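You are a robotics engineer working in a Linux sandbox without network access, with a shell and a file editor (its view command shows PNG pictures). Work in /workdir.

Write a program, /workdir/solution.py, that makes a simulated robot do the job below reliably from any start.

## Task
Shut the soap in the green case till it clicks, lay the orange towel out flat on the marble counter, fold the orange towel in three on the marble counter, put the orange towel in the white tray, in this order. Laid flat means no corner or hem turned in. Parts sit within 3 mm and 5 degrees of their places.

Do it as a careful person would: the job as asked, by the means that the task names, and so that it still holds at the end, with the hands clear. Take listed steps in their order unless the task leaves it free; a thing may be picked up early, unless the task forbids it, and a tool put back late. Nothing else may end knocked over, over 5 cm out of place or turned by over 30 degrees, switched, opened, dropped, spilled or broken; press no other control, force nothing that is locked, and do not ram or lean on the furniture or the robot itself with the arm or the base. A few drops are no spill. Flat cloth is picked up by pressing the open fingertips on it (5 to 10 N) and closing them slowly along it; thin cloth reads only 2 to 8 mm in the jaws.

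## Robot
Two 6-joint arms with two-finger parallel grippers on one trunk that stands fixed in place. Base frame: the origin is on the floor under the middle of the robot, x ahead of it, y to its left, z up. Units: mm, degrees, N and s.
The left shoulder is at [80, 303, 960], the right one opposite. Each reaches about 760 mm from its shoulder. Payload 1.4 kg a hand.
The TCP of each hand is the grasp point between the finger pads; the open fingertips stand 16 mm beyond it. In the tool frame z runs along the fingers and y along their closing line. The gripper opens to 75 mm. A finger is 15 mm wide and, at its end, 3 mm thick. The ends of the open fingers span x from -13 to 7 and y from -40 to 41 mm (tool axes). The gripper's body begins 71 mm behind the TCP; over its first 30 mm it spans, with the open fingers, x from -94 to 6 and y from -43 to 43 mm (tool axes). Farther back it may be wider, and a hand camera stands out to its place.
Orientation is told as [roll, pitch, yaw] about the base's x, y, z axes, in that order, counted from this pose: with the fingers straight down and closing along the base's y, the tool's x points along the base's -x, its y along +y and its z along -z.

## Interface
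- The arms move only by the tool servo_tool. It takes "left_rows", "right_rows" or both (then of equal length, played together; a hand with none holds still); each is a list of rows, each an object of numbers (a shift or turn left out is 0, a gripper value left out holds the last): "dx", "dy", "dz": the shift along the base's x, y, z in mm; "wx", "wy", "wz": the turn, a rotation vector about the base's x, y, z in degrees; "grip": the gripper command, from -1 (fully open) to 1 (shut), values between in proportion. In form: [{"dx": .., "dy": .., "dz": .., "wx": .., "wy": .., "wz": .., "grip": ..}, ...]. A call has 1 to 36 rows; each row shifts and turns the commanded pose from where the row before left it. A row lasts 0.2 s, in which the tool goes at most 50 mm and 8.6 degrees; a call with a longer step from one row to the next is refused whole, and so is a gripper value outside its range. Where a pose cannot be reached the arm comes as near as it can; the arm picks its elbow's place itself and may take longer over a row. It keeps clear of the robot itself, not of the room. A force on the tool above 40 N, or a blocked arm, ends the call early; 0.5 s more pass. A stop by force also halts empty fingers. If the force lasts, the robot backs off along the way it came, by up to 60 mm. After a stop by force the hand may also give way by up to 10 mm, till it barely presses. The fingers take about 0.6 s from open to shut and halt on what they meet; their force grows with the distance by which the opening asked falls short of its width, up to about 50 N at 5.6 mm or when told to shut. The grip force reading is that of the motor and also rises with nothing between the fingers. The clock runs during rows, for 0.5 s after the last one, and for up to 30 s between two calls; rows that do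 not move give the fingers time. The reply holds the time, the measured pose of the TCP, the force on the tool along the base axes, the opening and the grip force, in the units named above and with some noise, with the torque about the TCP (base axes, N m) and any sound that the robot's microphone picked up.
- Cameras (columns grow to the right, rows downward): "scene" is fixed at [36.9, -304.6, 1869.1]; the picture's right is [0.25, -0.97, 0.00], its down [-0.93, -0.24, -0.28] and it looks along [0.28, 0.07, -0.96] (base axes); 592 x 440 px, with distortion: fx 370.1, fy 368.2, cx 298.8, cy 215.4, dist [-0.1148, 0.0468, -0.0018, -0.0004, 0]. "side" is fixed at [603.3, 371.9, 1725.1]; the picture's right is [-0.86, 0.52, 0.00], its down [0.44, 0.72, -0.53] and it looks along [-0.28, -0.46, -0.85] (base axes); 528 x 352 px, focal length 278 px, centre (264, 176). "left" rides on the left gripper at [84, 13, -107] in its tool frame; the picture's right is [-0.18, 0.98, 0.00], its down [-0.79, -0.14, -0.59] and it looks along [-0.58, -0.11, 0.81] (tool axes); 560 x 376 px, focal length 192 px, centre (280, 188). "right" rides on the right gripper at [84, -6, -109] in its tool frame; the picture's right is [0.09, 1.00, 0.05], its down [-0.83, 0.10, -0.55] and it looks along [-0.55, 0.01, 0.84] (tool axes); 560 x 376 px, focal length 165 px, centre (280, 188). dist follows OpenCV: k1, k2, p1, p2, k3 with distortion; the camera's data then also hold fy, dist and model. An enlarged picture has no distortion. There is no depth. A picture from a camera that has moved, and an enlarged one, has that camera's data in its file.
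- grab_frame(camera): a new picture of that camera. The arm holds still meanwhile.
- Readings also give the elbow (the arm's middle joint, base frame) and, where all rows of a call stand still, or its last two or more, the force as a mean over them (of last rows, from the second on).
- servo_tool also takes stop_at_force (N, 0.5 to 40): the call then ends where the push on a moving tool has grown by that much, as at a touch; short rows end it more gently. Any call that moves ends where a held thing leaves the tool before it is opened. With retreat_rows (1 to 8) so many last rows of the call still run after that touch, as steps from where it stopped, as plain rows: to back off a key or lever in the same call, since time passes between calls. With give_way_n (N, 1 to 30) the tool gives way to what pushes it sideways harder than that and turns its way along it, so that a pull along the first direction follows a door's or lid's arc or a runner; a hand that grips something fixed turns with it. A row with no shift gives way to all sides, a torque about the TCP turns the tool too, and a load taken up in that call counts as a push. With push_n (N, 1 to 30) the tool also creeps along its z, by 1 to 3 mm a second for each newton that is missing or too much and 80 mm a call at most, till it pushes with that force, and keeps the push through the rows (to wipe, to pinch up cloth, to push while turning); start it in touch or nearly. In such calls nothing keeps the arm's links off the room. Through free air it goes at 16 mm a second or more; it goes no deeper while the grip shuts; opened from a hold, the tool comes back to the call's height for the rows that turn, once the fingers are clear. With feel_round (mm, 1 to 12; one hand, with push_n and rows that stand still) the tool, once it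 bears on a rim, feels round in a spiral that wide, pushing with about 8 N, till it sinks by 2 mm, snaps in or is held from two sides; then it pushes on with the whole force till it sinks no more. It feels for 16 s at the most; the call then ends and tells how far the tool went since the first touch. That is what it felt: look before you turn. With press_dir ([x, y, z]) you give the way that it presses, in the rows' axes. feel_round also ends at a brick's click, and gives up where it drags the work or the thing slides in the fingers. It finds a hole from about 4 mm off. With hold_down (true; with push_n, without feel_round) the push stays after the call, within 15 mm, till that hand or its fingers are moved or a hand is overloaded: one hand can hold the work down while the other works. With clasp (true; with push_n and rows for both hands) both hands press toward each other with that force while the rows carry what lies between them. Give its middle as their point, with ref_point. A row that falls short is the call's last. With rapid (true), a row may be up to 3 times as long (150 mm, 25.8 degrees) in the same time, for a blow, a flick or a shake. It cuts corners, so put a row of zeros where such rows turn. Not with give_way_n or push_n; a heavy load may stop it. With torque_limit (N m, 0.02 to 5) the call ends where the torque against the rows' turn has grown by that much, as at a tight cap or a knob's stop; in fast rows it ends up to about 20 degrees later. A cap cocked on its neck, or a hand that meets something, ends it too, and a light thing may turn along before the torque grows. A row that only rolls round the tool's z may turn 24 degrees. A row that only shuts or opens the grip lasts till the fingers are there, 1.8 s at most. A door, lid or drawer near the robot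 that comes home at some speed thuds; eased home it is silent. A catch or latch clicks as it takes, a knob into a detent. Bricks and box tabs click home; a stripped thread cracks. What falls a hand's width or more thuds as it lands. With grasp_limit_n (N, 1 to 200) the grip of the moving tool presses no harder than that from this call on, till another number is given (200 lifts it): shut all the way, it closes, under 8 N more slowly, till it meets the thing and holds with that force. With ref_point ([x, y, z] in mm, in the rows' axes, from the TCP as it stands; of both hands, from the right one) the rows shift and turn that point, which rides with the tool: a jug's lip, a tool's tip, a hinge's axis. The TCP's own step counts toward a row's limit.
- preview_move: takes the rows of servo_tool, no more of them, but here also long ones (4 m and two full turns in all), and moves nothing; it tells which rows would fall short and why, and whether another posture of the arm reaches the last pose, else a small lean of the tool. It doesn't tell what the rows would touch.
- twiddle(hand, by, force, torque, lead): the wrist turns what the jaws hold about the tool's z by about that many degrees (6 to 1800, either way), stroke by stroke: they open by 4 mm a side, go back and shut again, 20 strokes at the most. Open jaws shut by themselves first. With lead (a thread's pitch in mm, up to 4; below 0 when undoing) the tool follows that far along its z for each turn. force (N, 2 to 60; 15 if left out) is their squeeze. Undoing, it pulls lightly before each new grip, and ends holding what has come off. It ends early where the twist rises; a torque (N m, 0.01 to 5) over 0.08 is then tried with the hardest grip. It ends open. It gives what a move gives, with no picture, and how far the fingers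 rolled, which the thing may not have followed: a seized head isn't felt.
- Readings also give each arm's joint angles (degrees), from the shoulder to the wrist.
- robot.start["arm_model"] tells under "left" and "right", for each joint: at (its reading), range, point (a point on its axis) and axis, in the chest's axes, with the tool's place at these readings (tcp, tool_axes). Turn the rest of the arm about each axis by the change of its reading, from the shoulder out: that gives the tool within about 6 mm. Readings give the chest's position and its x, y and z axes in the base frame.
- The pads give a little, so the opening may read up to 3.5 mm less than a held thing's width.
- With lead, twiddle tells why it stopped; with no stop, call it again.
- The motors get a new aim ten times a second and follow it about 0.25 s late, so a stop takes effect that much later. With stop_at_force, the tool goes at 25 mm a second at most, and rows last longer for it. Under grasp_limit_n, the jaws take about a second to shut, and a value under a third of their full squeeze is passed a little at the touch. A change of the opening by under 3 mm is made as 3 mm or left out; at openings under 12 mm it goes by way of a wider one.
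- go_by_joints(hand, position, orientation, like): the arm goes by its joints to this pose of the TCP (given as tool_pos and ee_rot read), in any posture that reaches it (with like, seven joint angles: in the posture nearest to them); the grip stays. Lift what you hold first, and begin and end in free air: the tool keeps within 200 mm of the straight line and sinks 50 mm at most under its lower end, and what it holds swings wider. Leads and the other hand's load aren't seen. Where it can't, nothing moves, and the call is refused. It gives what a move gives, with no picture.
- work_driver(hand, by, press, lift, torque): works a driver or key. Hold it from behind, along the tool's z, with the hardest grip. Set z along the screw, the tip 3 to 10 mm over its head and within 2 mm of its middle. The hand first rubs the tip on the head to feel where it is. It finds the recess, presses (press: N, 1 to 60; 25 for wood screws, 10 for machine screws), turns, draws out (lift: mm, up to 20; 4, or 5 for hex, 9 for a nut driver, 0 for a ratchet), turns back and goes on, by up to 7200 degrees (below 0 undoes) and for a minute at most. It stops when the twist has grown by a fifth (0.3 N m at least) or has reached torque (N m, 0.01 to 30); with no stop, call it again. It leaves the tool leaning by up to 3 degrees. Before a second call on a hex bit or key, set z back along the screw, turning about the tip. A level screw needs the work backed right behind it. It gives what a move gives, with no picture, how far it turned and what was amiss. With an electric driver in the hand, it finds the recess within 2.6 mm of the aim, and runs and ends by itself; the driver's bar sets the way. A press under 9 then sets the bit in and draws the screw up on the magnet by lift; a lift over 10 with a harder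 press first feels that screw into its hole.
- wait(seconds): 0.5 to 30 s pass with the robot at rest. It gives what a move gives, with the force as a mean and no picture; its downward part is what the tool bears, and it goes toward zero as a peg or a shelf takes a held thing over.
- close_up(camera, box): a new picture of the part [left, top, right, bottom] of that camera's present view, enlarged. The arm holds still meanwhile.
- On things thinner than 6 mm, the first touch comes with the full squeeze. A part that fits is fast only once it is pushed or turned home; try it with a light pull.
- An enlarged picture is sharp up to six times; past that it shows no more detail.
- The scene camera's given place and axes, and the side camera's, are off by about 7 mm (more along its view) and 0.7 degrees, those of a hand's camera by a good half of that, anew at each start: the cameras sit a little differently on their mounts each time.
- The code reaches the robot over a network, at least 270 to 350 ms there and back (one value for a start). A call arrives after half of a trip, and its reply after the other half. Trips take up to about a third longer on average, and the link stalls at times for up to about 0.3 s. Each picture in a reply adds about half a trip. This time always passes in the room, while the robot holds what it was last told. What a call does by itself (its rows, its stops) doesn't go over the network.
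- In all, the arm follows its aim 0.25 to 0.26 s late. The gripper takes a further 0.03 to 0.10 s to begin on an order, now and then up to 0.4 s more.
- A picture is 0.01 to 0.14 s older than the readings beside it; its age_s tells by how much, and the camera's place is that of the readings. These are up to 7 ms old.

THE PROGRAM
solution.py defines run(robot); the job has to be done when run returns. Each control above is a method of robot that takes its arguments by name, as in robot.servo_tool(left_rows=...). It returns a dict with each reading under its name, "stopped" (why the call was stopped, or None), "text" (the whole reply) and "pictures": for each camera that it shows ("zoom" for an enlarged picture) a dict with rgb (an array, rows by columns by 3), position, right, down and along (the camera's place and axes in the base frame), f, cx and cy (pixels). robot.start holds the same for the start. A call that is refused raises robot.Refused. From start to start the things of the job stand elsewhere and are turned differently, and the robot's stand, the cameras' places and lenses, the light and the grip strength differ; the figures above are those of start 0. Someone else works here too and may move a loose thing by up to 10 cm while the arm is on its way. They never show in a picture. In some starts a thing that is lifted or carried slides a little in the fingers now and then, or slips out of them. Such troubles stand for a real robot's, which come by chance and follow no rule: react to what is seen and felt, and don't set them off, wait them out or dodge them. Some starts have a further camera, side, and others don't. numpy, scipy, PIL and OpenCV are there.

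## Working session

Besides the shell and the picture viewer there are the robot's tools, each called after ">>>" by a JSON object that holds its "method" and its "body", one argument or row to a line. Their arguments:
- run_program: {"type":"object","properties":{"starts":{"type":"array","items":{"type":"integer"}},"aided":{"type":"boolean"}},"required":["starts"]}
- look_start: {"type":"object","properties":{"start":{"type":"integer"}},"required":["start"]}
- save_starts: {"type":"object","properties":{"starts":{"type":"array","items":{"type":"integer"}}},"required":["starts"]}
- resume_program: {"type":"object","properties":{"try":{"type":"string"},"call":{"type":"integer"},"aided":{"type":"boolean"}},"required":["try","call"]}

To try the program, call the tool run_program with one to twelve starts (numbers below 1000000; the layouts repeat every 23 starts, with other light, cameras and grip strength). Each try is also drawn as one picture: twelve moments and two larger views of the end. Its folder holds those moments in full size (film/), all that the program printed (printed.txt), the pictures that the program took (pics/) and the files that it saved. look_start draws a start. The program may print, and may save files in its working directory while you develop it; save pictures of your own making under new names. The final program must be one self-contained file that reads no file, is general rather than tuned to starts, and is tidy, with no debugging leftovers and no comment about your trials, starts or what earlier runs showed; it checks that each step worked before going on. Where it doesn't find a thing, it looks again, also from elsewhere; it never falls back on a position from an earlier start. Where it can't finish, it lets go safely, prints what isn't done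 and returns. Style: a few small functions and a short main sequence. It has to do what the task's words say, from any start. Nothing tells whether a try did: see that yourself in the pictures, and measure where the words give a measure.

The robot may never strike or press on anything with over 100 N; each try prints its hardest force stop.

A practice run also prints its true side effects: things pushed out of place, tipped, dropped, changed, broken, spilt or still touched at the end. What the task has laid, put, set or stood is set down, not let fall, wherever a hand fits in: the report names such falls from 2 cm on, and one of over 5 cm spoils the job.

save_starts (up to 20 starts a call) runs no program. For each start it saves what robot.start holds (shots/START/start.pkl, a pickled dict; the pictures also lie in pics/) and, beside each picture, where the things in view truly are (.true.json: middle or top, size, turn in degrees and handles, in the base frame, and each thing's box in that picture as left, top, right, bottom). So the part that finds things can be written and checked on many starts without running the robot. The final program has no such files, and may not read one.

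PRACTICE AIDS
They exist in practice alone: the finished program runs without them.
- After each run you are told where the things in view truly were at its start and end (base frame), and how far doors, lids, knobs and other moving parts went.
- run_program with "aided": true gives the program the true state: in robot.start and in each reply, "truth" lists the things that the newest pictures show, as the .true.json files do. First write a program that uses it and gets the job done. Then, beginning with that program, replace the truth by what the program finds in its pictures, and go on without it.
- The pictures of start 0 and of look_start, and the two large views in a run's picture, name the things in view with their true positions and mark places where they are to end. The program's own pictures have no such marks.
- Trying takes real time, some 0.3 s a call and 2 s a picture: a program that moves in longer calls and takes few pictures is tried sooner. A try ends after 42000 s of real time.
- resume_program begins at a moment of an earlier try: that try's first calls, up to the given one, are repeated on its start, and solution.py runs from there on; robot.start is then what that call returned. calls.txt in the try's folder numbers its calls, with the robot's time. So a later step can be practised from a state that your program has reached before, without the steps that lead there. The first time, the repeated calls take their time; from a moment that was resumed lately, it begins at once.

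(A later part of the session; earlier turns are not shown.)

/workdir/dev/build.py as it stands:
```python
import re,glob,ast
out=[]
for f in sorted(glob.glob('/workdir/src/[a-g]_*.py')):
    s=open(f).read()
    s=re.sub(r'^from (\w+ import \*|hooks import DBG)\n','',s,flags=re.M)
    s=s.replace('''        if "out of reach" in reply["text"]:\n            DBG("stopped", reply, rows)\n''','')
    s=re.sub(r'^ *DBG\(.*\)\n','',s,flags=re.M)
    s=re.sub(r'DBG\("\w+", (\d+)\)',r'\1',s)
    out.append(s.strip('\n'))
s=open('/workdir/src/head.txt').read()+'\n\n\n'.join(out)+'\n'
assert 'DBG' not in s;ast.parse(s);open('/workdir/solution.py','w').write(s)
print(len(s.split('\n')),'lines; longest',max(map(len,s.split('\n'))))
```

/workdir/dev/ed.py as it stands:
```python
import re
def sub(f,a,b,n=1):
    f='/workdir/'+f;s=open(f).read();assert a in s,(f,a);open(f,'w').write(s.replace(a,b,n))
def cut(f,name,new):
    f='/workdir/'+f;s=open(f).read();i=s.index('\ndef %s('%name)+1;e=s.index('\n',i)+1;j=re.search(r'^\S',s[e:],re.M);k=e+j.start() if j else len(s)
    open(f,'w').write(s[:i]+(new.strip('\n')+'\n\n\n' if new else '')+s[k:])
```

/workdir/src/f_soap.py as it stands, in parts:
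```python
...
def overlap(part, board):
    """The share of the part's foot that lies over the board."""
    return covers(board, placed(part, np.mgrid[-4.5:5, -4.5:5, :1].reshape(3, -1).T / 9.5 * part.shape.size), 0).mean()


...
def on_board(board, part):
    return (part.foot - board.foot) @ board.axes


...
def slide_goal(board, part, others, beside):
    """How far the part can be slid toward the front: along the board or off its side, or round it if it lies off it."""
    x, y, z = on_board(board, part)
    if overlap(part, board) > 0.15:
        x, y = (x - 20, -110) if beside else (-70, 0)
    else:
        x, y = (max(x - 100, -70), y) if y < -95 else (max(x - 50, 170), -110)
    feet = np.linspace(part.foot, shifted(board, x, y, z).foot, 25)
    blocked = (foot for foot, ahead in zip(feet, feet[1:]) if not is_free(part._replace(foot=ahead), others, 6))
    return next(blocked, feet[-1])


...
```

```bash
cd /workdir && cat src/c_counter.py
```

```text
from b_see import *


# ---------------------------------------------------------------- the counter

LENGTH, WIDTH = 390.0, 240.0                 # of the towel
HAND_BOX = np.array([[-94, -50, -260], [110, 50, -87]])         # round a hand's body and camera, in tool axes
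LEVEL = 765.0                                # the counter's level in the top views, to which the hands calibrate
CRUISE = 945.0                               # with the fingertips at this level a hand passes over everything


def orange_cloth(view, where):
    """Mask of the large orange thing near the middle of a top view, or None.

    Off the counter, where wood of nearly its colour shows, only what goes on in just its shade counts."""
    tones = _, red, yellow = shades(view.rgb, where)
    warm, remote = red + yellow, 300 + np.linalg.norm(view.points - view.points.mean((0, 1)), axis=-1)
    vivid = where & (red > 0.1) & (yellow > 0.1) & (warm + red > 0.77)
    cores = blobs(grown(vivid, -4 / view.step), 5000 / view.step**2)
    if not cores:
        return None
    core = max(cores, key=lambda blob: np.sum((warm[blob] / remote[blob])**2))
    warm, red = warm / np.median(warm[core]), red / np.median(red[core])
    distance, (rows, columns) = ndimage.distance_transform_edt(~core, view.step, return_indices=True)
    rich = ((warm > 0.45) & (red > 0.5) | (warm > 0.8) & (red > 0.3)) & (yellow > 0.03) & (distance <= 25)
    alike = np.all([np.abs(tone - tone[rows, columns]) < most for tone, most in zip(tones, (0.15, 0.1, 0.1))], 0)
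    rich &= where | grown(grown(alike, -3), 5)
    return ndimage.binary_fill_holes(blobs(grown(grown(rich, -1.5), 1.5))[0])


def front_edge(view):
    """A point on the counter's front edge, and the heading that leads from it onto the counter."""
    bright, red, yellow = shades(view.rgb, view.seen)
    marble = view.seen & (bright > -0.35) & (np.abs(red) < 0.08) & (np.abs(yellow) < 0.14)
    tone = (bright - np.abs(red) - np.abs(yellow)).astype(np.float32)
    middle, best = view.points.mean((0, 1)), []
    depth, length = np.meshgrid(np.arange(-400, 200, view.step), np.arange(-700, 700, 8.0))
    for angle in np.arange(-15, 15, 0.25):
        pixels = view.pixel(middle + depth[..., None] * toward(angle) + length[..., None] * toward(angle + 90))
        tones, bare = sample(tone, pixels), sample(marble.astype(np.float32), pixels)
        inside = ndimage.uniform_filter1d(bare, 4, axis=1)[:, 7:]
        scores = (np.clip(np.abs(tones[:, 4:-3] - tones[:, :-7]) - 0.03, 0, 0.15) * inside).mean(0)
        best.append((scores.max(), angle, depth[0, scores.argmax() + 3]))
    _, angle, depth = max(best)
    return middle + depth * toward(angle), angle


class Counter:
    """The marble top, with places on it told as depth from its front edge, side along that edge, and height."""

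    def __init__(self, robot, hands):
        self.robot, self.hands = robot, hands
        park(hands)
        self.origin, self.yaw = front_edge(self.overview())
        self.axes, self.start = rot(UP * self.yaw), -np.inf
        self.find_room()
        self.start = self.local(self.view.cloth)[:, 1].min() - 160
        hands[0].post = hands[1].post = self.find_post()
        self.chart = survey(robot, self.at(170, self.end - 320), (250, 440))
        depth, side, _ = np.moveaxis(self.local(self.chart.points), -1, 0)
        self.chart.pattern = veins(self.chart)[0] * (depth > 20) * (side > self.end - 580)

    def at(self, depth, side, height=0.0):
        return self.origin + self.axes @ [depth, side, height]

    def local(self, points):
        return (points - self.origin) @ self.axes

    def behind_edge(self, view):
        return view.seen & np.all(self.local(view.points)[..., :2] > [0, self.start], -1)

    def overview(self):
        return TopView([500, 0, LEVEL], (420, 1000), 3).add(self.robot.grab_frame(camera="scene")["pictures"]["scene"])

    def views(self, middle, half, step=1.0):
        """Top views of a place, for as long as more are wanted: by the scene camera, wider, and by a hand's."""
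        yield survey(self.robot, middle, half, step)
        yield survey(self.robot, middle, np.add(half, 100), step)
        hand = nearest(self.hands, middle)
        wrist = np.interp(np.linalg.norm(middle - hand.root), [450, 850], [85, 58])
        hand.play(hand.swing_to([heading(middle - hand.root), -10, 90, wrist, 0, 0]))
        view = TopView(middle, np.add(half, 100), step).add(hand.picture())
        park(self.hands)
        yield view

    def look(self):
        """Takes the hands away and returns a fresh top view of the towel, with its mask and its points."""
        park(self.hands)
        rough = self.overview()
        towel = orange_cloth(rough, self.behind_edge(rough))
        for view in self.views(self.at(150, -300) if towel is None else rough.points[towel].mean(0), (220, 300)):
            view.towel = orange_cloth(view, self.behind_edge(view))
            if view.towel is not None:
                self.view, view.cloth = view, view.points[view.towel]
                return view
        raise Failed("the towel is not in sight")

    def find_room(self):
        """Notes the things round the towel, and the left end, the middle and the far side of the room they leave."""
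        close, view = self.look(), self.overview()
        places, (bright, red, yellow) = self.local(view.points), shades(view.rgb, self.behind_edge(view))
        taken = (np.abs(red + yellow) > 0.17) | (np.abs(red) > 0.15) | (bright < -0.7)
        taken &= view.seen & (places[..., 0] > 20) & ~view.under_towel(close)
        taken = grown(grown(taken, -3), 3)
        self.things, self.case, self.rim = places[taken], places[taken & (red < -0.15)], np.zeros((0, 3))
        heap, sides = self.local(close.cloth)[:, 1], self.things[self.things[:, 0] < 170, 1]
        self.end = sides[sides > heap.max() + 50].min(initial=heap.min() + 650)
        self.middle = np.clip(self.local(np.zeros(3))[1], self.end - 340, self.end - 230)
        behind = self.things[np.abs(self.things[:, 1] - self.middle) < LENGTH / 2 + 10, 0]
        self.far = np.clip(behind.min(initial=300) - 3, WIDTH - 8, WIDTH + 18)

    def find_post(self):
        """Points along the blue lever that stands upright behind the soap's board, if there is one."""
        view = survey(self.robot, self.at(350, self.end + 20, 55), 130, 2)
        _, red, yellow = shades(view.rgb, view.seen)
        for lever in blobs((red + yellow < -0.27) & (red < -0.06) & (yellow < -0.06), 80)[:1]:
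            distances = np.linalg.norm((view.points[lever] - view.eye + 200 * self.axes[:, 0])[:, :2], axis=1)
            foot = view.points[lever][distances < distances.min() + 35].mean(0)
            return np.linspace(foot, foot + self.axes @ [0, -30, 190], 12)
        return np.zeros((0, 3))


class Hand(Arm):
    """An arm that checks by its camera where its fingertips truly are."""

    def __init__(self, robot, side):
        super().__init__(robot, side)
        self.mount, self.post = np.zeros(3), np.zeros((0, 3))

    def clearance(self, tip, axes):
        """How much more than a safe distance the hand's body keeps from the post."""
        points = (self.post - tip) @ axes
        return np.linalg.norm(points - np.clip(points, *HAND_BOX), axis=1).min(initial=np.inf) - 26

    def slack(self, tip, axes):
        return min(super().slack(tip, axes), self.clearance(tip, axes))

    def yaw(self):
        return heading(self.goal[1][:, 1]) - 90

    def picture(self, points=None, margin=20):
        """A picture from the hand's camera, enlarged round these points in the tool frame if any are given."""
        if points is None:
            camera = self.robot.grab_frame(camera=self.side)["pictures"][self.side]
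        else:
            whole, (tip, axes) = self.robot.start["pictures"][self.side], self.reading(self.robot.start)
            pixels = project(whole, self.root + tip + points @ axes.T)
            box = np.clip([pixels.min(0) - margin, pixels.max(0) + margin], 0, whole["rgb"].shape[1::-1])
            camera = self.robot.close_up(camera=self.side, box=box.ravel().tolist())["pictures"]["zoom"]
        (read, read_axes), (tip, axes) = self.reading(), self.pose()
        seat = (camera["position"] - self.root - read) @ read_axes + self.mount
        return moved_camera(camera, tip + axes @ seat, axes @ read_axes.T @ camera_axes(camera))

    def find_fingertips(self):
        error = mount_error(self.picture(OPEN_TIPS, 32), *self.pose())
        if error is not None:
            self.mount = self.mount + error
        return error is not None

    def sight(self, chart):
        """Corrects the hand's pose by the marble's veins; tells whether they were recognised."""
        camera, (tip, axes) = self.picture(), self.pose()
        found = locate_camera(camera, chart)
        if found is None or found["matches"] < 30:
            DBG("sight", found and found["matches"])
            return False
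        turn = rotvec(camera_axes(found) @ camera_axes(camera).T)
        shift = found["position"] + rot(turn) @ (tip - camera["position"]) - tip
        DBG("sight", self.side, found["matches"], shift, turn)
        if np.linalg.norm(turn) > (2.5 if self.error.any() else 12):
            return False
        self.correct(tip + shift, rot(turn) @ axes, 0.6 + (50 / found["matches"])**3)
        return True

    def calibrate(self, counter, spot):
        """Finds out, over a bare spot of the marble, where the fingertips truly are: by sight, then by touch."""
        axes = self.leaning(spot, tool_axes(heading(spot - self.root), 5))
        self.play([grip_row(75)] + self.travel(spot + 70 * UP, axes))
        if not (self.find_fingertips() and self.sight(counter.chart)):
            return False
        self.play([grip_row(10)] + self.line(spot + 15 * UP, speed=100) + self.line(spot - 10 * UP, speed=30))
        height = self.pose()[0][2] - spot[2] - 3 * abs(axes[2, 0])
        DBG("say", "mount", self.mount, "touch", height.round(1), axes[2, 0].round(2))
        self.move(spot + 70 * UP, speed=100)
        self.mount += np.clip(height, -8, 8) * axes[2]
        self.error[8] -= np.clip(height, -8, 8)
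        self.goal = self.forward(self.aim)
        return True

    def leaning(self, tip, axes):
        """These axes, leaned outward as far as the reach to tip and the post demand, and back from the trunk."""
        outward = toward(heading(tip - self.root))
        for lean in np.arange(0, 0.95 * np.degrees(np.arccos(axes[:, 2] @ outward)), 1.5):
            leaned = rot(unit(np.cross(axes[:, 2], outward)) * lean) @ axes
            _, _, elbow, wrist, _, _ = self.joints(tip, leaned)
            reached = elbow > LOW[2] + np.interp(tip[2], [850, 1200], [5, 25]) and wrist < HIGH[3] - 2
            if reached and (lean > 30 or self.clearance(tip, leaned) > 0):
                break
        return next((back for lean in range(0, 31, 2) for back in [rot([0, lean, 0]) @ leaned]
                     if self.room(tip, back) > 0), leaned)

    def reach(self, tip, axes=None, speed=200.0):
        """Rows for a straight move in which the tool leans as it must."""
        return self.line(tip, self.leaning(tip, self.goal[1] if axes is None else axes), speed)

    def rise(self, level=CRUISE):
        """Rows that take the fingertips straight up to this level, if they are well below it."""
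        return self.reach(np.r_[self.goal[0][:2], level]) if self.goal[0][2] < level - 30 else []

    def travel(self, tip, axes):
        """Rows that take the fingertips up, over, and down to tip."""
        above = np.r_[tip[:2], CRUISE]
        return self.rise() + self.swing_to(self.joints(above, self.leaning(above, axes))) + self.line(tip, axes)


def nearest(hands, *places):
    return min(hands, key=lambda hand: max(np.linalg.norm(place - hand.root) for place in places))


def park(hands):
    """Swings the arms up and out to the sides, clear of the counter and of the scene camera's view."""
    for hand in hands:
        if hand.room(*hand.goal) < -3:
            hand.move(hand.goal[0] + [35, 0, 15])
    rows = [hand.rise() + hand.swing_to([75 * np.sign(hand.root[1]), 0, 95, 80, 0, 0]) for hand in hands]
    if max(map(len, rows)) > 1:
        together(hands, rows)
    for hand in hands:
        DBG("sight", "park", hand.side, hand.aim + hand.bias - hand.posture(), hand.bias)
        hand.recheck()
```

```bash
cd /workdir/dev && python - <<'EOF'
from ed import *
import os
os.chdir('/workdir')
sub('src/f_soap.py', '''    x, y, z = on_board(board, part)
    if overlap(part, board) > 0.15:
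        x, y = (x - 20, -110) if beside else (-70, 0)
''', '''    share, (x, y, z) = overlap(part, board), on_board(board, part)
    if 0.15 < share < 0.5:
        x -= 35                                              # no farther, for it may drag the board along
    elif share > 0.15:
        x, y = (x - 20, -110) if beside else (-70, 0)
''')
EOF
cd /workdir && python dev/build.py && wc -l solution.py && grep -c DBG solution.py; awk 'length>120' solution.py | wc -l; python -c "import ast;ast.parse(open('solution.py').read())"; cp solution.py build_111.py; rm -rf src_bak10; cp -r src src_bak10; diff build_102.py build_111.py
```

```text
1770 lines; longest 120
1769 solution.py
0
0
106a107,111
>     def recheck(self):
>         """In free air, starts afresh from the present pose if that is not where the arm was sent."""
>         if np.abs(self.aim + self.bias - self.posture()).max() > 2:
>             self.resync()
> 
667,668c672
<         if np.abs(hand.aim + hand.bias - hand.posture()).max() > 2.5:
<             hand.resync()
---
>         hand.recheck()
1263a1268
> LID_ON_EDGE = Shape((84, 20, 56), 5, ((0, 0), (56, 0)))
1359c1364
<         if part:
---
>         if part and whole[inside].mean() > 0.75:
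1361a1367,1368
>     if LID not in parts:
>         parts[LID], _ = find_part(view, green, LID_ON_EDGE, level + 60, 0.04)
1367,1372d1373
< def borne(part, board):
<     """Of a hundred points spread over the part's foot, those that lie over the board."""
<     points = placed(part, np.mgrid[-4.5:5, -4.5:5, :1].reshape(3, -1).T / 9.5 * part.shape.size)
<     return points[covers(board, points, 0)]
< 
< 
1374c1375,1376
<     return len(borne(part, board)) / 100
---
>     """The share of the part's foot that lies over the board."""
>     return covers(board, placed(part, np.mgrid[-4.5:5, -4.5:5, :1].reshape(3, -1).T / 9.5 * part.shape.size), 0).mean()
1449a1452
>     hand.recheck()
1479a1483
>     """Carries a part to its place, if there is a plan for that; tells whether the hand has got hold of it."""
1482a1487
>     return bool(plan)
1546,1547c1551,1552
<         hand.move(hand.goal[0] - 10 * UP - (4.5 + extra) * case.axes[:, 0], speed=40)
<         hand.settle(1.5, 3)
---
>         if not (hand.move(hand.goal[0] - 10 * UP - (4.5 + extra) * case.axes[:, 0], speed=40) and hand.settle(1.5, 3)):
>             release(hand, 75)
1573c1578
<         spot += borne(part, board).mean(0) - part.foot
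---
>         spot += placed(board, np.clip(on_board(board, part), [-112, -47, -9], [112, 47, 9])) - part.foot
1595,1596c1600,1603
<     x, y, z = on_board(board, part)
<     if overlap(part, board) > 0.15:
---
>     share, (x, y, z) = overlap(part, board), on_board(board, part)
>     if 0.15 < share < 0.5:
>         x -= 35                                              # no farther, for it may drag the board along
>     elif share > 0.15:
1614,1617c1621,1623
<     plan = plan_transfer(hands, part, place, height, not can_slide)
<     if plan:
<         move_part(counter, plan, 32)
<     elif can_slide:
---
>     plan = plan_transfer(hands, part, place, height, not can_slide or part.shape is LID and overlap(part, board) < 0.75)
>     if not move_part(counter, plan, 32) and can_slide:
>         park(hands)
1652a1659,1666
> def topple(counter, hand, lid):
>     """Pushes a lid that stands on its edge over, against the way in which things are slid."""
>     way = lid.axes[:, 1] * np.sign(lid.axes[:, 1] @ toward(counter.yaw + 30))
>     start = lid.foot - 32 * way + 42 * UP
>     poise_to_slide(counter, hand, start, 54 * way, 0)
>     hand.play(hand.reach(start, speed=80) + hand.reach(start + 54 * way, speed=30) + hand.rise())
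> 
> 
1680a1695,1697
>         if lid.shape is LID_ON_EDGE:
>             topple(counter, nearest(hands, lid.foot), lid)
>             continue
```

>>> {"method": "run_program", "body": {
  "starts": [171,172,173,174,175,176]
}}

```text
start 171: the program ran to its end; ended at 1593 s after 841 calls; force stops 0; side effects: none; picture: runs/111_start171/film.png
truly, at the start (base frame, mm): green soap case middle [316.0, 538.0, 785.0], turned 24.0 degrees; small soap cake middle [242.0, 503.0, 787.0], turned 130.0 degrees; soap case lid middle [419.0, 570.0, 786.0], turned -162.0 degrees; orange towel middle [363.0, 24.0, 789.0], its own corners [[331.0, 117.0, 773.0], [440.0, 19.0, 773.0], [519.0, -5.0, 777.0], [242.0, -48.0, 775.0]], 34% lying open; marble counter top [321.0, 595.0, 770.0], turned -83.0 degrees; white tray top [317.0, 771.0, 774.0], turned 7.0 degrees; soap board middle [336.0, 564.0, 773.0], turned 4.0 degrees; grey face flannel middle [402.0, -185.0, 776.0], its own corners [[509.0, -212.0, 773.0], [508.0, -211.0, 779.0], [313.0, -243.0, 779.0], [313.0, -247.0, 773.0]], 55% lying open; medicine cup middle [528.0, 86.0, 790.0], turned 7.0 degrees; white tray middle [317.0, 771.0, 783.0], turned 7.0 degrees; water thermometer middle [549.0, -92.0, 777.0], turned -83.0 degrees; crusher lever middle [535.0, 543.0, 914.0], turned to 80.0 degrees (shut 0.0, open 80.0); medicine cup middle [598.0, 94.0, 790.0], turned 7.0 degrees; tablet counting tray middle [498.0, 247.0, 775.0], turned -136.0 degrees; saline bottle cap middle [663.0, -39.0, 864.0], turned -83.0 degrees; saline bottle middle [663.0, -39.0, 819.0], turned -83.0 degrees
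truly, at the end (base frame, mm): green soap case middle [321.0, 529.0, 785.0], turned 25.0 degrees; small soap cake middle [321.0, 529.0, 792.0], turned 25.0 degrees; soap case lid middle [321.0, 529.0, 798.0], turned -155.0 degrees; orange towel middle [328.0, 137.0, 774.0], its own corners [[471.0, -39.0, 777.0], [425.0, 340.0, 773.0], [196.0, 322.0, 776.0], [244.0, -70.0, 773.0]], 96% lying open; marble counter top [321.0, 595.0, 770.0], turned -83.0 degrees; white tray top [317.0, 771.0, 774.0], turned 7.0 degrees; soap board middle [336.0, 564.0, 773.0], turned 4.0 degrees; white tray middle [317.0, 771.0, 783.0], turned 7.0 degrees; crusher lever middle [535.0, 543.0, 914.0], turned to 80.0 degrees (shut 0.0, open 80.0)
truly, parts that move: crusher lever turns from 0 (shut) to 80 (open) degrees: 80 at the start, 80 to 80 on the way, 80 at the end; top hearing drawer slides from 0 (shut) to 380 (open) mm: 0 at the start, 0 to 0 on the way, 0 at the end; sunday lid turns from 0 (shut) to 115 (open) degrees: -0 at the start, -0 to -0 on the way, -0 at the end; monday lid turns from 0 (shut) to 115 (open) degrees: -0 at the start, -0 to -0 on the way, -0 at the end; tuesday lid turns from 0 (shut) to 115 (open) degrees: -0 at the start, -0 to -0 on the way, -0 at the end; wednesday lid turns from 0 (shut) to 115 (open) degrees: -0 at the start, -0 to -0 on the way, -0 at the end; thursday lid turns from 0 (shut) to 115 (open) degrees: -0 at the start, -0 to -0 on the way, -0 at the end; friday lid turns from 0 (shut) to 115 (open) degrees: -0 at the start, -0 to -0 on the way, -0 at the end
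Done: shutting the soap in its case
Stopped: the towel does not stay folded. Not done: laying the towel flat, folding it and putting it in the tray.

start 172: the program ran to its end; ended at 853 s after 427 calls; force stops 0; side effects: none; picture: runs/111_start172/film.png
truly, at the start (base frame, mm): green soap case middle [370.0, 134.0, 789.0], turned -100.0 degrees; small soap cake middle [291.0, 73.0, 791.0], turned -21.0 degrees; soap case lid middle [484.0, 92.0, 790.0], turned 112.0 degrees; orange towel middle [355.0, -433.0, 793.0], its own corners [[333.0, -338.0, 777.0], [433.0, -447.0, 776.0], [507.0, -483.0, 781.0], [218.0, -488.0, 779.0]], 35% lying open; marble counter top [395.0, 137.0, 774.0], turned -93.0 degrees; white tray top [432.0, 288.0, 778.0], turned -1.0 degrees; tablet counting tray middle [520.0, -236.0, 779.0], turned -122.0 degrees; white tray middle [432.0, 288.0, 786.0], turned -1.0 degrees; medicine cup middle [518.0, -399.0, 794.0], turned -3.0 degrees; wednesday lid middle [644.0, -244.0, 797.0], turned to -0.0 degrees (shut 0.0, open 115.0); tuesday lid middle [645.0, -216.0, 797.0], turned to -0.0 degrees (shut 0.0, open 115.0); thursday lid middle [643.0, -272.0, 797.0], turned to -0.0 degrees (shut 0.0, open 115.0); monday lid middle [646.0, -188.0, 797.0], turned to -0.0 degrees (shut 0.0, open 115.0); soap board middle [382.0, 84.0, 777.0], turned -7.0 degrees; medicine cup middle [588.0, -402.0, 794.0], turned -3.0 degrees; friday lid middle [641.0, -300.0, 797.0], turned to -0.0 degrees (shut 0.0, open 115.0)
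truly, at the end (base frame, mm): green soap case middle [386.0, 92.0, 789.0], turned -101.0 degrees; small soap cake middle [387.0, 92.0, 795.0], turned -101.0 degrees; soap case lid middle [386.0, 92.0, 802.0], turned 79.0 degrees; orange towel middle [423.0, 284.0, 788.0], its own corners [[307.0, 233.0, 788.0], [313.0, 337.0, 800.0], [547.0, 340.0, 805.0], [550.0, 240.0, 790.0]], 36% lying open; marble counter top [395.0, 137.0, 774.0], turned -93.0 degrees; white tray top [432.0, 288.0, 778.0], turned -1.0 degrees; grey face flannel middle [351.0, -646.0, 779.0], its own corners [[452.0, -690.0, 777.0], [451.0, -688.0, 783.0], [253.0, -689.0, 783.0], [253.0, -693.0, 777.0]], 55% lying open
truly, parts that move: wednesday lid turns from 0 (shut) to 115 (open) degrees: -0 at the start, -0 to -0 on the way, -0 at the end; tuesday lid turns from 0 (shut) to 115 (open) degrees: -0 at the start, -0 to -0 on the way, -0 at the end; thursday lid turns from 0 (shut) to 115 (open) degrees: -0 at the start, -0 to -0 on the way, -0 at the end; monday lid turns from 0 (shut) to 115 (open) degrees: -0 at the start, -0 to -0 on the way, -0 at the end; friday lid turns from 0 (shut) to 115 (open) degrees: -0 at the start, -0 to -0 on the way, -0 at the end; top hearing drawer slides from 0 (shut) to 380 (open) mm: 0 at the start, 0 to 0 on the way, 0 at the end; sunday lid turns from 0 (shut) to 115 (open) degrees: -0 at the start, -0 to -0 on the way, -0 at the end; crusher lever turns from 0 (shut) to 80 (open) degrees: 80 at the start, 80 to 80 on the way, 80 at the end
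Done: shutting the soap in its case
Done: laying the towel flat, folding it and putting it in the tray

start 173: the program ran to its end; ended at 707 s after 330 calls; force stops 0; side effects: none; picture: runs/111_start173/film.png
truly, at the start (base frame, mm): green soap case middle [508.0, 66.0, 772.0], turned 22.0 degrees; small soap cake middle [414.0, 1.0, 774.0], turned 138.0 degrees; soap case lid middle [594.0, 83.0, 773.0], turned -10.0 degrees; orange towel middle [546.0, -487.0, 775.0], its own corners [[523.0, -392.0, 760.0], [626.0, -499.0, 760.0], [698.0, -534.0, 765.0], [419.0, -546.0, 761.0]], 33% lying open; marble counter top [508.0, 84.0, 757.0], turned -84.0 degrees; white tray top [509.0, 265.0, 761.0], turned 7.0 degrees; white tray middle [509.0, 265.0, 770.0], turned 7.0 degrees; blue face flannel middle [641.0, 489.0, 763.0], its own corners [[620.0, 397.0, 760.0], [621.0, 399.0, 766.0], [591.0, 564.0, 766.0], [587.0, 563.0, 760.0]], 56% lying open; tablet counting tray middle [691.0, -269.0, 762.0], turned -84.0 degrees
truly, at the end (base frame, mm): green soap case middle [442.0, 69.0, 772.0], turned 58.0 degrees; small soap cake middle [439.0, 70.0, 779.0], turned 59.0 degrees; soap case lid middle [442.0, 69.0, 785.0], turned -122.0 degrees; orange towel middle [505.0, 251.0, 772.0], its own corners [[398.0, 187.0, 773.0], [396.0, 300.0, 786.0], [607.0, 324.0, 781.0], [628.0, 220.0, 774.0]], 34% lying open; marble counter top [508.0, 84.0, 757.0], turned -84.0 degrees; white tray top [509.0, 265.0, 761.0], turned 7.0 degrees
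truly, parts that move: top hearing drawer slides from 0 (shut) to 380 (open) mm: 0 at the start, 0 to 0 on the way, 0 at the end; crusher lever turns from 0 (shut) to 80 (open) degrees: 80 at the start, 80 to 80 on the way, 80 at the end; sunday lid turns from 0 (shut) to 115 (open) degrees: -0 at the start, -0 to -0 on the way, -0 at the end; monday lid turns from 0 (shut) to 115 (open) degrees: -0 at the start, -0 to -0 on the way, -0 at the end; tuesday lid turns from 0 (shut) to 115 (open) degrees: -0 at the start, -0 to -0 on the way, -0 at the end; wednesday lid turns from 0 (shut) to 115 (open) degrees: -0 at the start, -0 to -0 on the way, -0 at the end; thursday lid turns from 0 (shut) to 115 (open) degrees: -0 at the start, -0 to -0 on the way, -0 at the end; top tablet drawer slides from 0 (shut) to 380 (open) mm: 0 at the start, 0 to 0 on the way, 0 at the end
Done: shutting the soap in its case
Done: laying the towel flat, folding it and putting it in the tray

start 174: the program ran to its end; ended at 584 s after 296 calls; force stops 0; side effects: none; picture: runs/111_start174/film.png
truly, at the start (base frame, mm): green soap case middle [438.0, 169.0, 781.0], turned -7.0 degrees; small soap cake middle [360.0, 150.0, 783.0], turned -96.0 degrees; soap case lid middle [538.0, 152.0, 782.0], turned 173.0 degrees; orange towel middle [496.0, -385.0, 785.0], its own corners [[462.0, -295.0, 769.0], [575.0, -389.0, 769.0], [658.0, -395.0, 774.0], [374.0, -450.0, 770.0]], 33% lying open; marble counter top [468.0, 190.0, 766.0], turned -86.0 degrees; white tray top [470.0, 350.0, 770.0], turned 0.0 degrees; white tray middle [470.0, 350.0, 778.0], turned 0.0 degrees; tablet counting tray middle [627.0, -175.0, 771.0], turned -117.0 degrees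; soap board middle [462.0, 164.0, 769.0], turned -5.0 degrees; tablet crusher middle [639.0, 44.0, 799.0], turned -19.0 degrees; rechargeable battery middle [346.0, -87.0, 565.0], turned 156.0 degrees; blue face flannel middle [617.0, 589.0, 771.0], its own corners [[593.0, 499.0, 769.0], [593.0, 500.0, 775.0], [569.0, 666.0, 775.0], [566.0, 665.0, 769.0]], 56% lying open; crusher lever middle [663.0, 114.0, 910.0], turned to 80.0 degrees (shut 0.0, open 80.0); rechargeable battery middle [335.0, -40.0, 565.0], turned -137.0 degrees; top hearing drawer middle [445.0, -27.0, 584.0], slid to 69.4 (shut 0.0, open 380.0); rechargeable battery middle [337.0, 4.0, 565.0], turned -69.0 degrees
truly, at the end (base frame, mm): green soap case middle [442.0, 181.0, 781.0], turned -7.0 degrees; small soap cake middle [442.0, 181.0, 787.0], turned -9.0 degrees; soap case lid middle [442.0, 181.0, 794.0], turned 173.0 degrees; orange towel middle [468.0, 331.0, 781.0], its own corners [[599.0, 279.0, 784.0], [569.0, 390.0, 785.0], [347.0, 398.0, 779.0], [380.0, 296.0, 778.0]], 36% lying open; marble counter top [468.0, 190.0, 766.0], turned -86.0 degrees; white tray top [470.0, 350.0, 770.0], turned 0.0 degrees
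truly, parts that move: crusher lever turns from 0 (shut) to 80 (open) degrees: 80 at the start, 80 to 80 on the way, 80 at the end; top hearing drawer slides from 0 (shut) to 380 (open) mm: 69.4 at the start, 69.4 to 69.4 on the way, 69.4 at the end; sunday lid turns from 0 (shut) to 115 (open) degrees: -0 at the start, -0 to -0 on the way, -0 at the end; water thermometer power button slides from 0 (shut) to 3 (open) mm: -0 at the start, -0 to -0 on the way, -0 at the end; main top cupboard door turns from 0 (shut) to 100 (open) degrees: 8.5 at the start, 8.5 to 8.5 on the way, 8.5 at the end; wednesday lid turns from 0 (shut) to 115 (open) degrees: -0 at the start, -0 to -0 on the way, -0 at the end; thursday lid turns from 0 (shut) to 115 (open) degrees: -0 at the start, -0 to -0 on the way, -0 at the end; monday lid turns from 0 (shut) to 115 (open) degrees: -0 at the start, -0 to -0 on the way, -0 at the end
Done: shutting the soap in its case
Done: laying the towel flat, folding it and putting it in the tray

start 175: the program ran to its end; ended at 897 s after 466 calls; force stops 0; side effects: none; picture: runs/111_start175/film.png
truly, at the start (base frame, mm): green soap case middle [454.0, 216.0, 782.0], turned 11.0 degrees; small soap cake middle [338.0, 188.0, 784.0], turned 102.0 degrees; soap case lid middle [561.0, 160.0, 781.0], turned -76.0 degrees; orange towel middle [509.0, -377.0, 785.0], its own corners [[491.0, -282.0, 770.0], [585.0, -394.0, 769.0], [656.0, -429.0, 783.0], [367.0, -419.0, 771.0]], 34% lying open; marble counter top [445.0, 214.0, 767.0], turned -85.0 degrees; white tray top [436.0, 394.0, 771.0], turned 5.0 degrees; white tray middle [436.0, 394.0, 779.0], turned 5.0 degrees; tablet middle [610.0, -163.0, 773.0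], turned 61.0 degrees; tablet counting tray middle [620.0, -146.0, 772.0], turned -29.0 degrees; soap board middle [451.0, 206.0, 770.0], turned 0.0 degrees; tablet middle [629.0, -128.0, 773.0], turned 61.0 degrees; tablet middle [649.0, -185.0, 773.0], turned 61.0 degrees; blue face flannel middle [580.0, 619.0, 772.0], its own corners [[559.0, 527.0, 770.0], [559.0, 529.0, 775.0], [530.0, 694.0, 775.0], [526.0, 693.0, 770.0]], 56% lying open; tablet middle [669.0, -150.0, 773.0], turned 61.0 degrees; medicine cup middle [642.0, -299.0, 787.0], turned 5.0 degrees; rechargeable battery middle [328.0, -67.0, 565.0], turned 158.0 degrees
truly, at the end (base frame, mm): green soap case middle [455.0, 209.0, 782.0], turned 11.0 degrees; small soap cake middle [455.0, 208.0, 788.0], turned 11.0 degrees; soap case lid middle [455.0, 209.0, 795.0], turned -169.0 degrees; orange towel middle [445.0, 374.0, 781.0], its own corners [[567.0, 315.0, 800.0], [540.0, 427.0, 779.0], [315.0, 413.0, 782.0], [333.0, 325.0, 799.0]], 36% lying open; marble counter top [445.0, 214.0, 767.0], turned -85.0 degrees; white tray top [436.0, 394.0, 771.0], turned 5.0 degrees; white tray middle [436.0, 394.0, 779.0], turned 5.0 degrees; grey face flannel middle [510.0, -568.0, 772.0], its own corners [[617.0, -596.0, 770.0], [616.0, -595.0, 775.0], [420.0, -624.0, 775.0], [420.0, -628.0, 770.0]], 55% lying open
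truly, parts that move: top hearing drawer slides from 0 (shut) to 380 (open) mm: 73.6 at the start, 73.6 to 73.6 on the way, 73.6 at the end; crusher lever turns from 0 (shut) to 80 (open) degrees: 80 at the start, 80 to 80 on the way, 80 at the end; saturday lid turns from 0 (shut) to 115 (open) degrees: -0 at the start, -0 to -0 on the way, -0 at the end; top tablet drawer slides from 0 (shut) to 380 (open) mm: 0 at the start, 0 to 0 on the way, 0 at the end; friday lid turns from 0 (shut) to 115 (open) degrees: -0 at the start, -0 to -0 on the way, -0 at the end; wednesday lid turns from 0 (shut) to 115 (open) degrees: -0 at the start, -0 to -0 on the way, -0 at the end; thursday lid turns from 0 (shut) to 115 (open) degrees: -0 at the start, -0 to -0 on the way, -0 at the end; electric toothbrush power button slides from 0 (shut) to 3 (open) mm: -0 at the start, -0 to -0 on the way, -0 at the end
Done: shutting the soap in its case
Done: laying the towel flat, folding it and putting it in the tray

start 176: the program ran to its end; ended at 1322 s after 585 calls; force stops 0; side effects: none; picture: runs/111_start176/film.png
truly, at the start (base frame, mm): green soap case middle [371.0, 142.0, 787.0], turned -23.0 degrees; small soap cake middle [264.0, 175.0, 789.0], turned 156.0 degrees; soap case lid middle [502.0, 192.0, 788.0], turned -174.0 degrees; orange towel middle [425.0, -388.0, 791.0], its own corners [[379.0, -302.0, 775.0], [504.0, -382.0, 775.0], [589.0, -376.0, 780.0], [322.0, -467.0, 777.0]], 33% lying open; marble counter top [379.0, 189.0, 772.0], turned -88.0 degrees; white tray top [394.0, 369.0, 776.0], turned 4.0 degrees; white tray middle [394.0, 369.0, 785.0], turned 4.0 degrees; tablet counting tray middle [547.0, -181.0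, 777.0], turned -82.0 degrees; soap board middle [377.0, 188.0, 775.0], turned 6.0 degrees; medicine cup middle [542.0, -336.0, 792.0], turned 2.0 degrees; blue face flannel middle [541.0, 584.0, 778.0], its own corners [[514.0, 494.0, 775.0], [515.0, 495.0, 781.0], [496.0, 662.0, 781.0], [493.0, 661.0, 775.0]], 56% lying open; crusher lever middle [579.0, 114.0, 916.0], turned to 80.0 degrees (shut 0.0, open 80.0); comb middle [580.0, 395.0, 775.0], turned -90.0 degrees; monday lid middle [654.0, -117.0, 796.0], turned to -0.0 degrees (shut 0.0, open 115.0); tuesday lid middle [655.0, -145.0, 796.0], turned to -0.0 degrees (shut 0.0, open 115.0); sunday lid middle [653.0, -89.0, 796.0], turned to -0.0 degrees (shut 0.0, open 115.0)
truly, at the end (base frame, mm): green soap case middle [374.0, 194.0, 787.0], turned -24.0 degrees; small soap cake middle [374.0, 193.0, 794.0], turned 156.0 degrees; soap case lid middle [374.0, 194.0, 800.0], turned -24.0 degrees; orange towel middle [390.0, 362.0, 786.0], its own corners [[286.0, 302.0, 801.0], [263.0, 396.0, 799.0], [508.0, 419.0, 803.0], [526.0, 335.0, 789.0]], 35% lying open; marble counter top [379.0, 189.0, 772.0], turned -88.0 degrees; white tray top [394.0, 369.0, 776.0], turned 4.0 degrees; grey face flannel middle [393.0, -595.0, 778.0], its own corners [[497.0, -631.0, 775.0], [496.0, -630.0, 781.0], [299.0, -646.0, 781.0], [299.0, -649.0, 775.0]], 55% lying open; white tray middle [394.0, 369.0, 785.0], turned 4.0 degrees
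truly, parts that move: crusher lever turns from 0 (shut) to 80 (open) degrees: 80 at the start, 80 to 80 on the way, 80 at the end; monday lid turns from 0 (shut) to 115 (open) degrees: -0 at the start, -0 to -0 on the way, -0 at the end; tuesday lid turns from 0 (shut) to 115 (open) degrees: -0 at the start, -0 to -0 on the way, -0 at the end; sunday lid turns from 0 (shut) to 115 (open) degrees: -0 at the start, -0 to -0 on the way, -0 at the end; top hearing drawer slides from 0 (shut) to 380 (open) mm: 0 at the start, 0 to 0 on the way, 0 at the end; thursday lid turns from 0 (shut) to 115 (open) degrees: -0 at the start, -0 to -0 on the way, -0 at the end; friday lid turns from 0 (shut) to 115 (open) degrees: -0 at the start, -0 to -0 on the way, -0 at the end; wednesday lid turns from 0 (shut) to 115 (open) degrees: -0 at the start, -0 to -0 on the way, -0 at the end
Done: shutting the soap in its case
Done: laying the towel flat, folding it and putting it in the tray
```

```bash
cd /workdir && cat src/e_fold.py && cat dev/tops.py dev/keys.py | head -90
```

```text
from d_towel import *


# ---------------------------------------------------------------- folding, and the tray

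TRAY = np.array([305.0, 205.0, 25.0])
SHARES = np.arange(1, 21) / 20
LOW_ARCH = np.column_stack([SHARES, 0.325 * np.sin(np.pi * SHARES)])      # way and height, as shares of its span
ROUND_ARCH = np.column_stack([np.sin(np.pi / 2 * SHARES)**2, 0.5 * np.sin(np.pi * SHARES)])


def plan_turn(counter, hands, start, goal, way):
    """The hand that can best turn the cloth over this way from start to goal, and its axes at start; or None."""
    options = []
    for hand, skew in product(hands, (0, -15, 15, -30, 30)):
        yaw = counter.yaw + wrapped(heading(way) + 90 - counter.yaw, 180) + skew
        lean = least_lean(hand, start, yaw)
        if lean < np.inf:
            axes = tool_axes(yaw, lean)
            last = rot(np.cross(UP, way) * 55) @ axes
            cramp = max(15 - min(hand.room(goal + step * (way + UP), last) for step in (0, 40)), 0)
            options.append((lean + abs(skew) + cramp + np.linalg.norm(goal - hand.root) / 10, (hand, axes)))
    return min(options, key=lambda option: option[0], default=(0, None))[1]


def turn_over(counter, hands, spot, goal, arch):
    """Pinches the cloth between a spot and the hem behind it, and lays that spot face down at goal."""
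    way, tips = toward(heading(goal - spot)), spot + arch @ [goal - spot, np.linalg.norm(goal - spot) * UP]
    plan = plan_turn(counter, hands, spot - 22 * way, goal, way)
    if not plan:
        return False
    hand, axes = plan
    poise(counter, hand, spot - 22 * way, hand.leaning(spot - 22 * way + 60 * UP, axes), 46)
    press(hand, spot - 22 * way, axes)
    rows = hand.line(hand.goal[0] + 22 * way, speed=20)
    hand.play([row | grip_row(width) for row, width in zip(rows, np.linspace(40, 0, len(rows)))] + [grip_row(0)])
    DBG("shut", hand)
    if hand.width() > 2.4:
        roll = np.cross(UP, way) * np.interp(np.linalg.norm(goal - hand.root), [620, 720], [55, 20])
        hand.play(hand.through([hand.joints(tip, hand.leaning(tip, rot(roll * share) @ axes))
                                for tip, share in zip(tips, SHARES)]))
    carried = np.linalg.norm(hand.goal[0] - goal) < 30
    hand.play([grip_row(36)] + hand.reach(hand.goal[0] + 40 * way * carried + 40 * UP, speed=100))
    carry([hand], [hand.goal[0] + 50 * UP])
    return carried


def has_thirds(shape, thirds, leeway=1.0):
    """Whether the towel's outline is a neat oblong of so many thirds of its length."""
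    misfit = max(abs(shape.deep - WIDTH - 10), abs(shape.wide - thirds * LENGTH / 3 - 3))
    return max(shape.gap / 16, misfit / 25) < leeway


def near_corner(shape, turn):
    """The near corner of an Oblong from which it stretches the way of this turn; that way; and the way along it."""
    way, away = toward(shape.yaw + turn), toward(shape.yaw)
    return shape.middle - shape.wide / 2 * way - shape.deep / 2 * away, way, away


def is_pleated(view, flat, corner, way, away):
    """Whether an edge runs beside the fold that begins at this corner, where the flap has doubled back on itself.

    Edges that also show in the view of the flat towel are those of shadows."""
    places = corner + np.moveaxis(np.mgrid[45:130:2, 22:88], 0, -1) @ [away, way]
    tones = [sample(blur(np.log(either.rgb[..., 1] + 6), 1.2), either.pixel(places)) for either in (view, flat)]
    edges, shadows = np.abs(np.gradient(tones, axis=2)).max(2)
    DBG("say", "  pleat %.3f %.3f" % (np.median(edges), np.median(shadows)))
    return np.mean((edges > 0.037) & (shadows < 0.03)) > 0.5


def fold_flap(counter, hands, flat, turn, thirds, bare, height):
    """Folds one end of the towel in, corner by corner, till so many thirds are left; tells whether they are.

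    The flap goes the way of this turn from the counter's depth, and leaves so much of the towel bare."""
    started = False
    for _ in range(5):
        view, shape = counter.view, rectangle(counter)
        DBG("look", counter)
        if has_thirds(shape, thirds):
            return not is_pleated(view, flat, *near_corner(shape, turn))
        if has_thirds(shape, thirds + 1):
            corner, way, away = near_corner(shape, turn)
            started = turn_over(counter, hands, corner + 40 * way + max(15, 8 - counter.local(corner)[0]) * away,
                                corner + (shape.wide - bare - 50) * way + 5 * away + height * UP, LOW_ARCH)
        elif started:
            near, far = farthest(view, way - away), farthest(view, way + away)
            way, away = toward(heading(far - near) + turn), unit(far - near)
            loose = towel_end(view, farthest(view, -way))
            turn_over(counter, hands, loose.place + 42 * toward(loose.inward),
                      far - (bare + 31) * way - 34 * away + height * UP, ROUND_ARCH)
        else:
            break
        counter.look()
    return False


def fold_in_three(counter, hands):
    flat = counter.view
    return all(fold_flap(counter, hands, flat, *flap) for flap in ((-90, 2, LENGTH / 3 + 17, 35), (90, 1, 4, 45)))


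def find_tray(counter):
    """The middle of the tray's floor and the heading of its long side: a plain white oblong with a sharp rim."""
    for view in counter.views(counter.at(190, counter.end + 270, TRAY[2]), 330, 2.5):
        bright, red, yellow = shades(view.rgb, counter.behind_edge(view))
        warm = red + yellow
        veined = blur(np.abs(blur(warm, 0.8) - blur(warm, 3.2)), 1.6)
        white = (view.seen & (bright > -0.4) & (warm > -0.25)) * np.clip(0.5 - 10 * warm, 0, 1)
        plain = np.where(view.under_towel(counter.view), 0.6, white / (1 + (veined / 0.008)**2))
        score, middle, yaw = find_oblong(view, plain, TRAY, counter.yaw + np.arange(-30, 31, 1.5))
        DBG("say", "tray", counter.local(middle), yaw, round(score, 3))
        if score > 0.011:
            middle = view.lowered(middle, counter.origin[2] + TRAY[2])
            corners = middle + TRAY / 2 * [[1, 1, 0], [1, -1, 0], [-1, -1, 0], [-1, 1, 0]] @ rot(-UP * yaw)
            counter.rim = counter.local(np.linspace(corners, np.roll(corners, 1, 0), 30).reshape(-1, 3))
            return middle - (TRAY[2] - 4) * UP, yaw
    raise Failed("the tray is not in sight")


def plan_stack(hands, shape, goal, goal_yaw):
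    """The best Pinch across the near end of the folded towel for laying it at goal, or None."""
    tip, options = shape.middle + (63 - shape.deep / 2) * toward(shape.yaw) + 6 * UP, []
    for hand, across, flip, lean in product(hands, (90, -90, 75, -75), (0, 180), range(0, 31, 5)):
        yaw, turn, end = shape.yaw + across, goal_yaw + flip - shape.yaw, goal - 50 * toward(goal_yaw + flip)
        last = tool_axes(yaw + turn, lean)
        leaned = hand.leaning(end, last)
        tilt = np.linalg.norm(rotvec(leaned @ last.T))
        slack = min(hand.slack(tip - 15 * UP, tool_axes(yaw, lean)), hand.slack(end, leaned))
        if tilt < min(35 - lean, 12) and slack > 1:
            options.append(Pinch(lean + 2 * tilt + flip / 10 - 1.5 * abs(across), hand, None, tip, yaw, lean, 70, turn))
    return min(options, key=lambda option: option.flaw, default=None)


def move_stack(counter, plan, shape, goal):
    """Lifts the folded towel by one end and lays it down at goal from its other end on.

    A step back spreads the short end, and the fingers stroke their pinch out as they open."""
    hand, away = plan.hand, toward(shape.yaw + plan.turn)
    first, last = (tool_axes(plan.yaw + turn, plan.lean) for turn in (0, plan.turn))
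    if pinch(counter, plan) and hand.width() > 7:
        rows = hand.reach(plan.tip + 50 * toward(shape.yaw) + 110 * UP, first, 150)
        rows += hand.reach(plan.tip + 90 * toward(shape.yaw) + 265 * UP, first, 150)
        rows += hand.reach(goal + 20 * away + 265 * UP, last, 150)
        for along, height in ((110, 195), (82, 145), (-24, 60), (18, 14), (-52, 8), (-52, -8)):
            rows += hand.reach(goal + along * away + height * UP, last, 100 if height > 50 else 60)
        if hand.play(rows):
            rows = hand.line(hand.goal[0] - 25 * away + 6 * UP, rot(np.cross(away, UP) * 12) @ last, speed=15)
            hand.play([row | grip_row(width) for row, width in zip(rows, np.linspace(14, 72, len(rows)))])
    hand.play([grip_row(72)] + hand.rise(hand.goal[0][2] + 90))


def put_in_tray(counter, hands):
    """Lays the folded towel in the tray, and by its other end again if need be; tells whether it lies there neatly.

    Where neither hand reaches both it and the tray, it is first laid where the other hand can take over."""
    ends = [counter.yaw]
    for attempt in range(8):
        shape, (goal, yaw) = rectangle(counter), find_tray(counter)
        DBG("look", counter)
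        inside = np.all(np.abs((counter.view.cloth - goal) @ rot(UP * yaw)) < TRAY / 2)
        leeway = 0.72 + 0.12 * attempt
        if inside and has_thirds(shape, 1, min(leeway, 1.2)) and ripple(counter.view) < 0.38 * leeway:
            return True
        middle = counter.view.lowered(shape.middle, LEVEL + 15) - 15 * UP
        shapes = [shape._replace(middle=middle, yaw=end + wrapped(shape.yaw - end, 180)) for end in ends]
        goals = (goal, yaw), (counter.at(130, counter.end - 80), counter.yaw)
        moves = [(plan_stack(hands, end, *place), end, place[0]) for place, end in product(goals, shapes)]
        move = next((move for move in moves if move[0]), None)
        if not (move and has_thirds(shape, 1, 2.2)):
            break
        move_stack(counter, *move)
        ends = move[1].yaw + move[0].turn + np.array([180, 0])
        counter.look()
    return False


"""tops.py RUNDIR width cols [first last]: top views of each look of an unaided run -> v/a.png"""
import sys,glob,re; sys.path[:0]=['/workdir/dev','/workdir/src']
from b_see import *
from geo import pic
def looks(run):
    fs=sorted(glob.glob(f'/workdir/runs/{run}/pics/*.png'),key=lambda f:int(f.split('/')[-1].split('_')[0]))
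    out=[]
    for f in fs:
        k=f.split('_')[-1][:-4];n=int(f.split('/')[-1].split('_')[0])
        if n==0: continue
        if k=='scene': out.append([n,f,[],''])
        elif k=='zoom' and not out[-1][3]: out[-1][2].append(f)
        elif k in('left','right'): out[-1][3]+=k[0].upper()
    return [o for o in out if o[2]]
if __name__=='__main__':
    L=looks(sys.argv[1]);w=int(sys.argv[2]);c=int(sys.argv[3]);a,b=(int(x) for x in sys.argv[4:6]) if len(sys.argv)>4 else (2,999)
    ims=[]
    for i,(n,f,zs,hs) in list(enumerate(L))[a:b]:
        v=TopView([500,-100,765],(230,380),1.5)
        for z in zs[:4]: v.add(pic(z))
        v.add(pic(f));im=v.rgb.astype('u1').transpose(1,0,2)[::-1,::-1,::-1];im=cv2.resize(im,(w,w*im.shape[0]//im.shape[1]),interpolation=cv2.INTER_AREA)
        cv2.putText(im,f'{i} {hs}',(3,14),0,.5,(255,0,0),2);ims.append(im)
    ims+=[ims[0]*0]*(-len(ims)%c)
    cv2.imwrite('/workdir/v/a.png',np.vstack([np.hstack(ims[i:i+c]) for i in range(0,len(ims),c)]));print(len(L))
"""keys.py RUNDIR...: the last flat, the folded and the final look of unaided runs -> v/a.png"""
import sys; sys.path[:0]=['/workdir/dev','/workdir/src']
from tops import *
from c_counter import orange_cloth
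def view(o):
    n,f,zs,hs=o
    r=TopView([500,0,765],(420,1000),3).add(pic(f))
    z=pic(zs[0]); mids=[]
    for z in zs[:6]:
        c=pic(z); h,w=c['rgb'].shape[:2]
        ray=camera_axes(c)@[(w/2-c['cx'])/c['f'],(h/2-c['cy'])/c['f'],1]
        mids.append(c['position']+ray*(765-c['position'][2])/ray[2])
    v=TopView(np.mean(mids,0),(260,330),1.0)
    for z in zs[:6]: v.add(pic(z))
    seen=v.seen.copy(); v.add(pic(f))
    m=orange_cloth(v,seen)
    return v,m
def crop(v,m,half,text):
    c=np.argwhere(m).mean(0) if m is not None else np.array(v.seen.shape)/2
    im=cv2.getRectSubPix(v.rgb.astype('u1'),(340,2*half),(float(c[1]),float(c[0]))).transpose(1,0,2)[::-1,::-1,::-1].copy()
    cv2.putText(im,text,(3,18),0,.6,(255,0,0),2); return im
rows=[]
for run in sys.argv[1:]:
    L=looks(run); vs=[]
    for i in range(len(L)-1,1,-1):
        v,m=view(L[i]); s=0 if m is None else m.sum()/93600
        vs.append((i,v,m,s))
        if s>0.96 and len(vs)>4: break
    vs=vs[::-1]
    fold=next(x for x in vs if 0.2<x[3]<0.43 or x is vs[-1])
    rows.append(np.hstack([crop(x[1],x[2],h,f'{run[-3:]} {x[0]} {x[3]:.2f}') for x,h in ((vs[0],230),(fold,100),(vs[-1],135))]))
rows+=[rows[0]*0]*(len(rows)%2)
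im=np.vstack([np.hstack(rows[i:i+2]) for i in range(0,len(rows),2)])
cv2.imwrite('/workdir/v/a.png',cv2.resize(im,None,fx=.72,fy=.72,interpolation=cv2.INTER_AREA))
```

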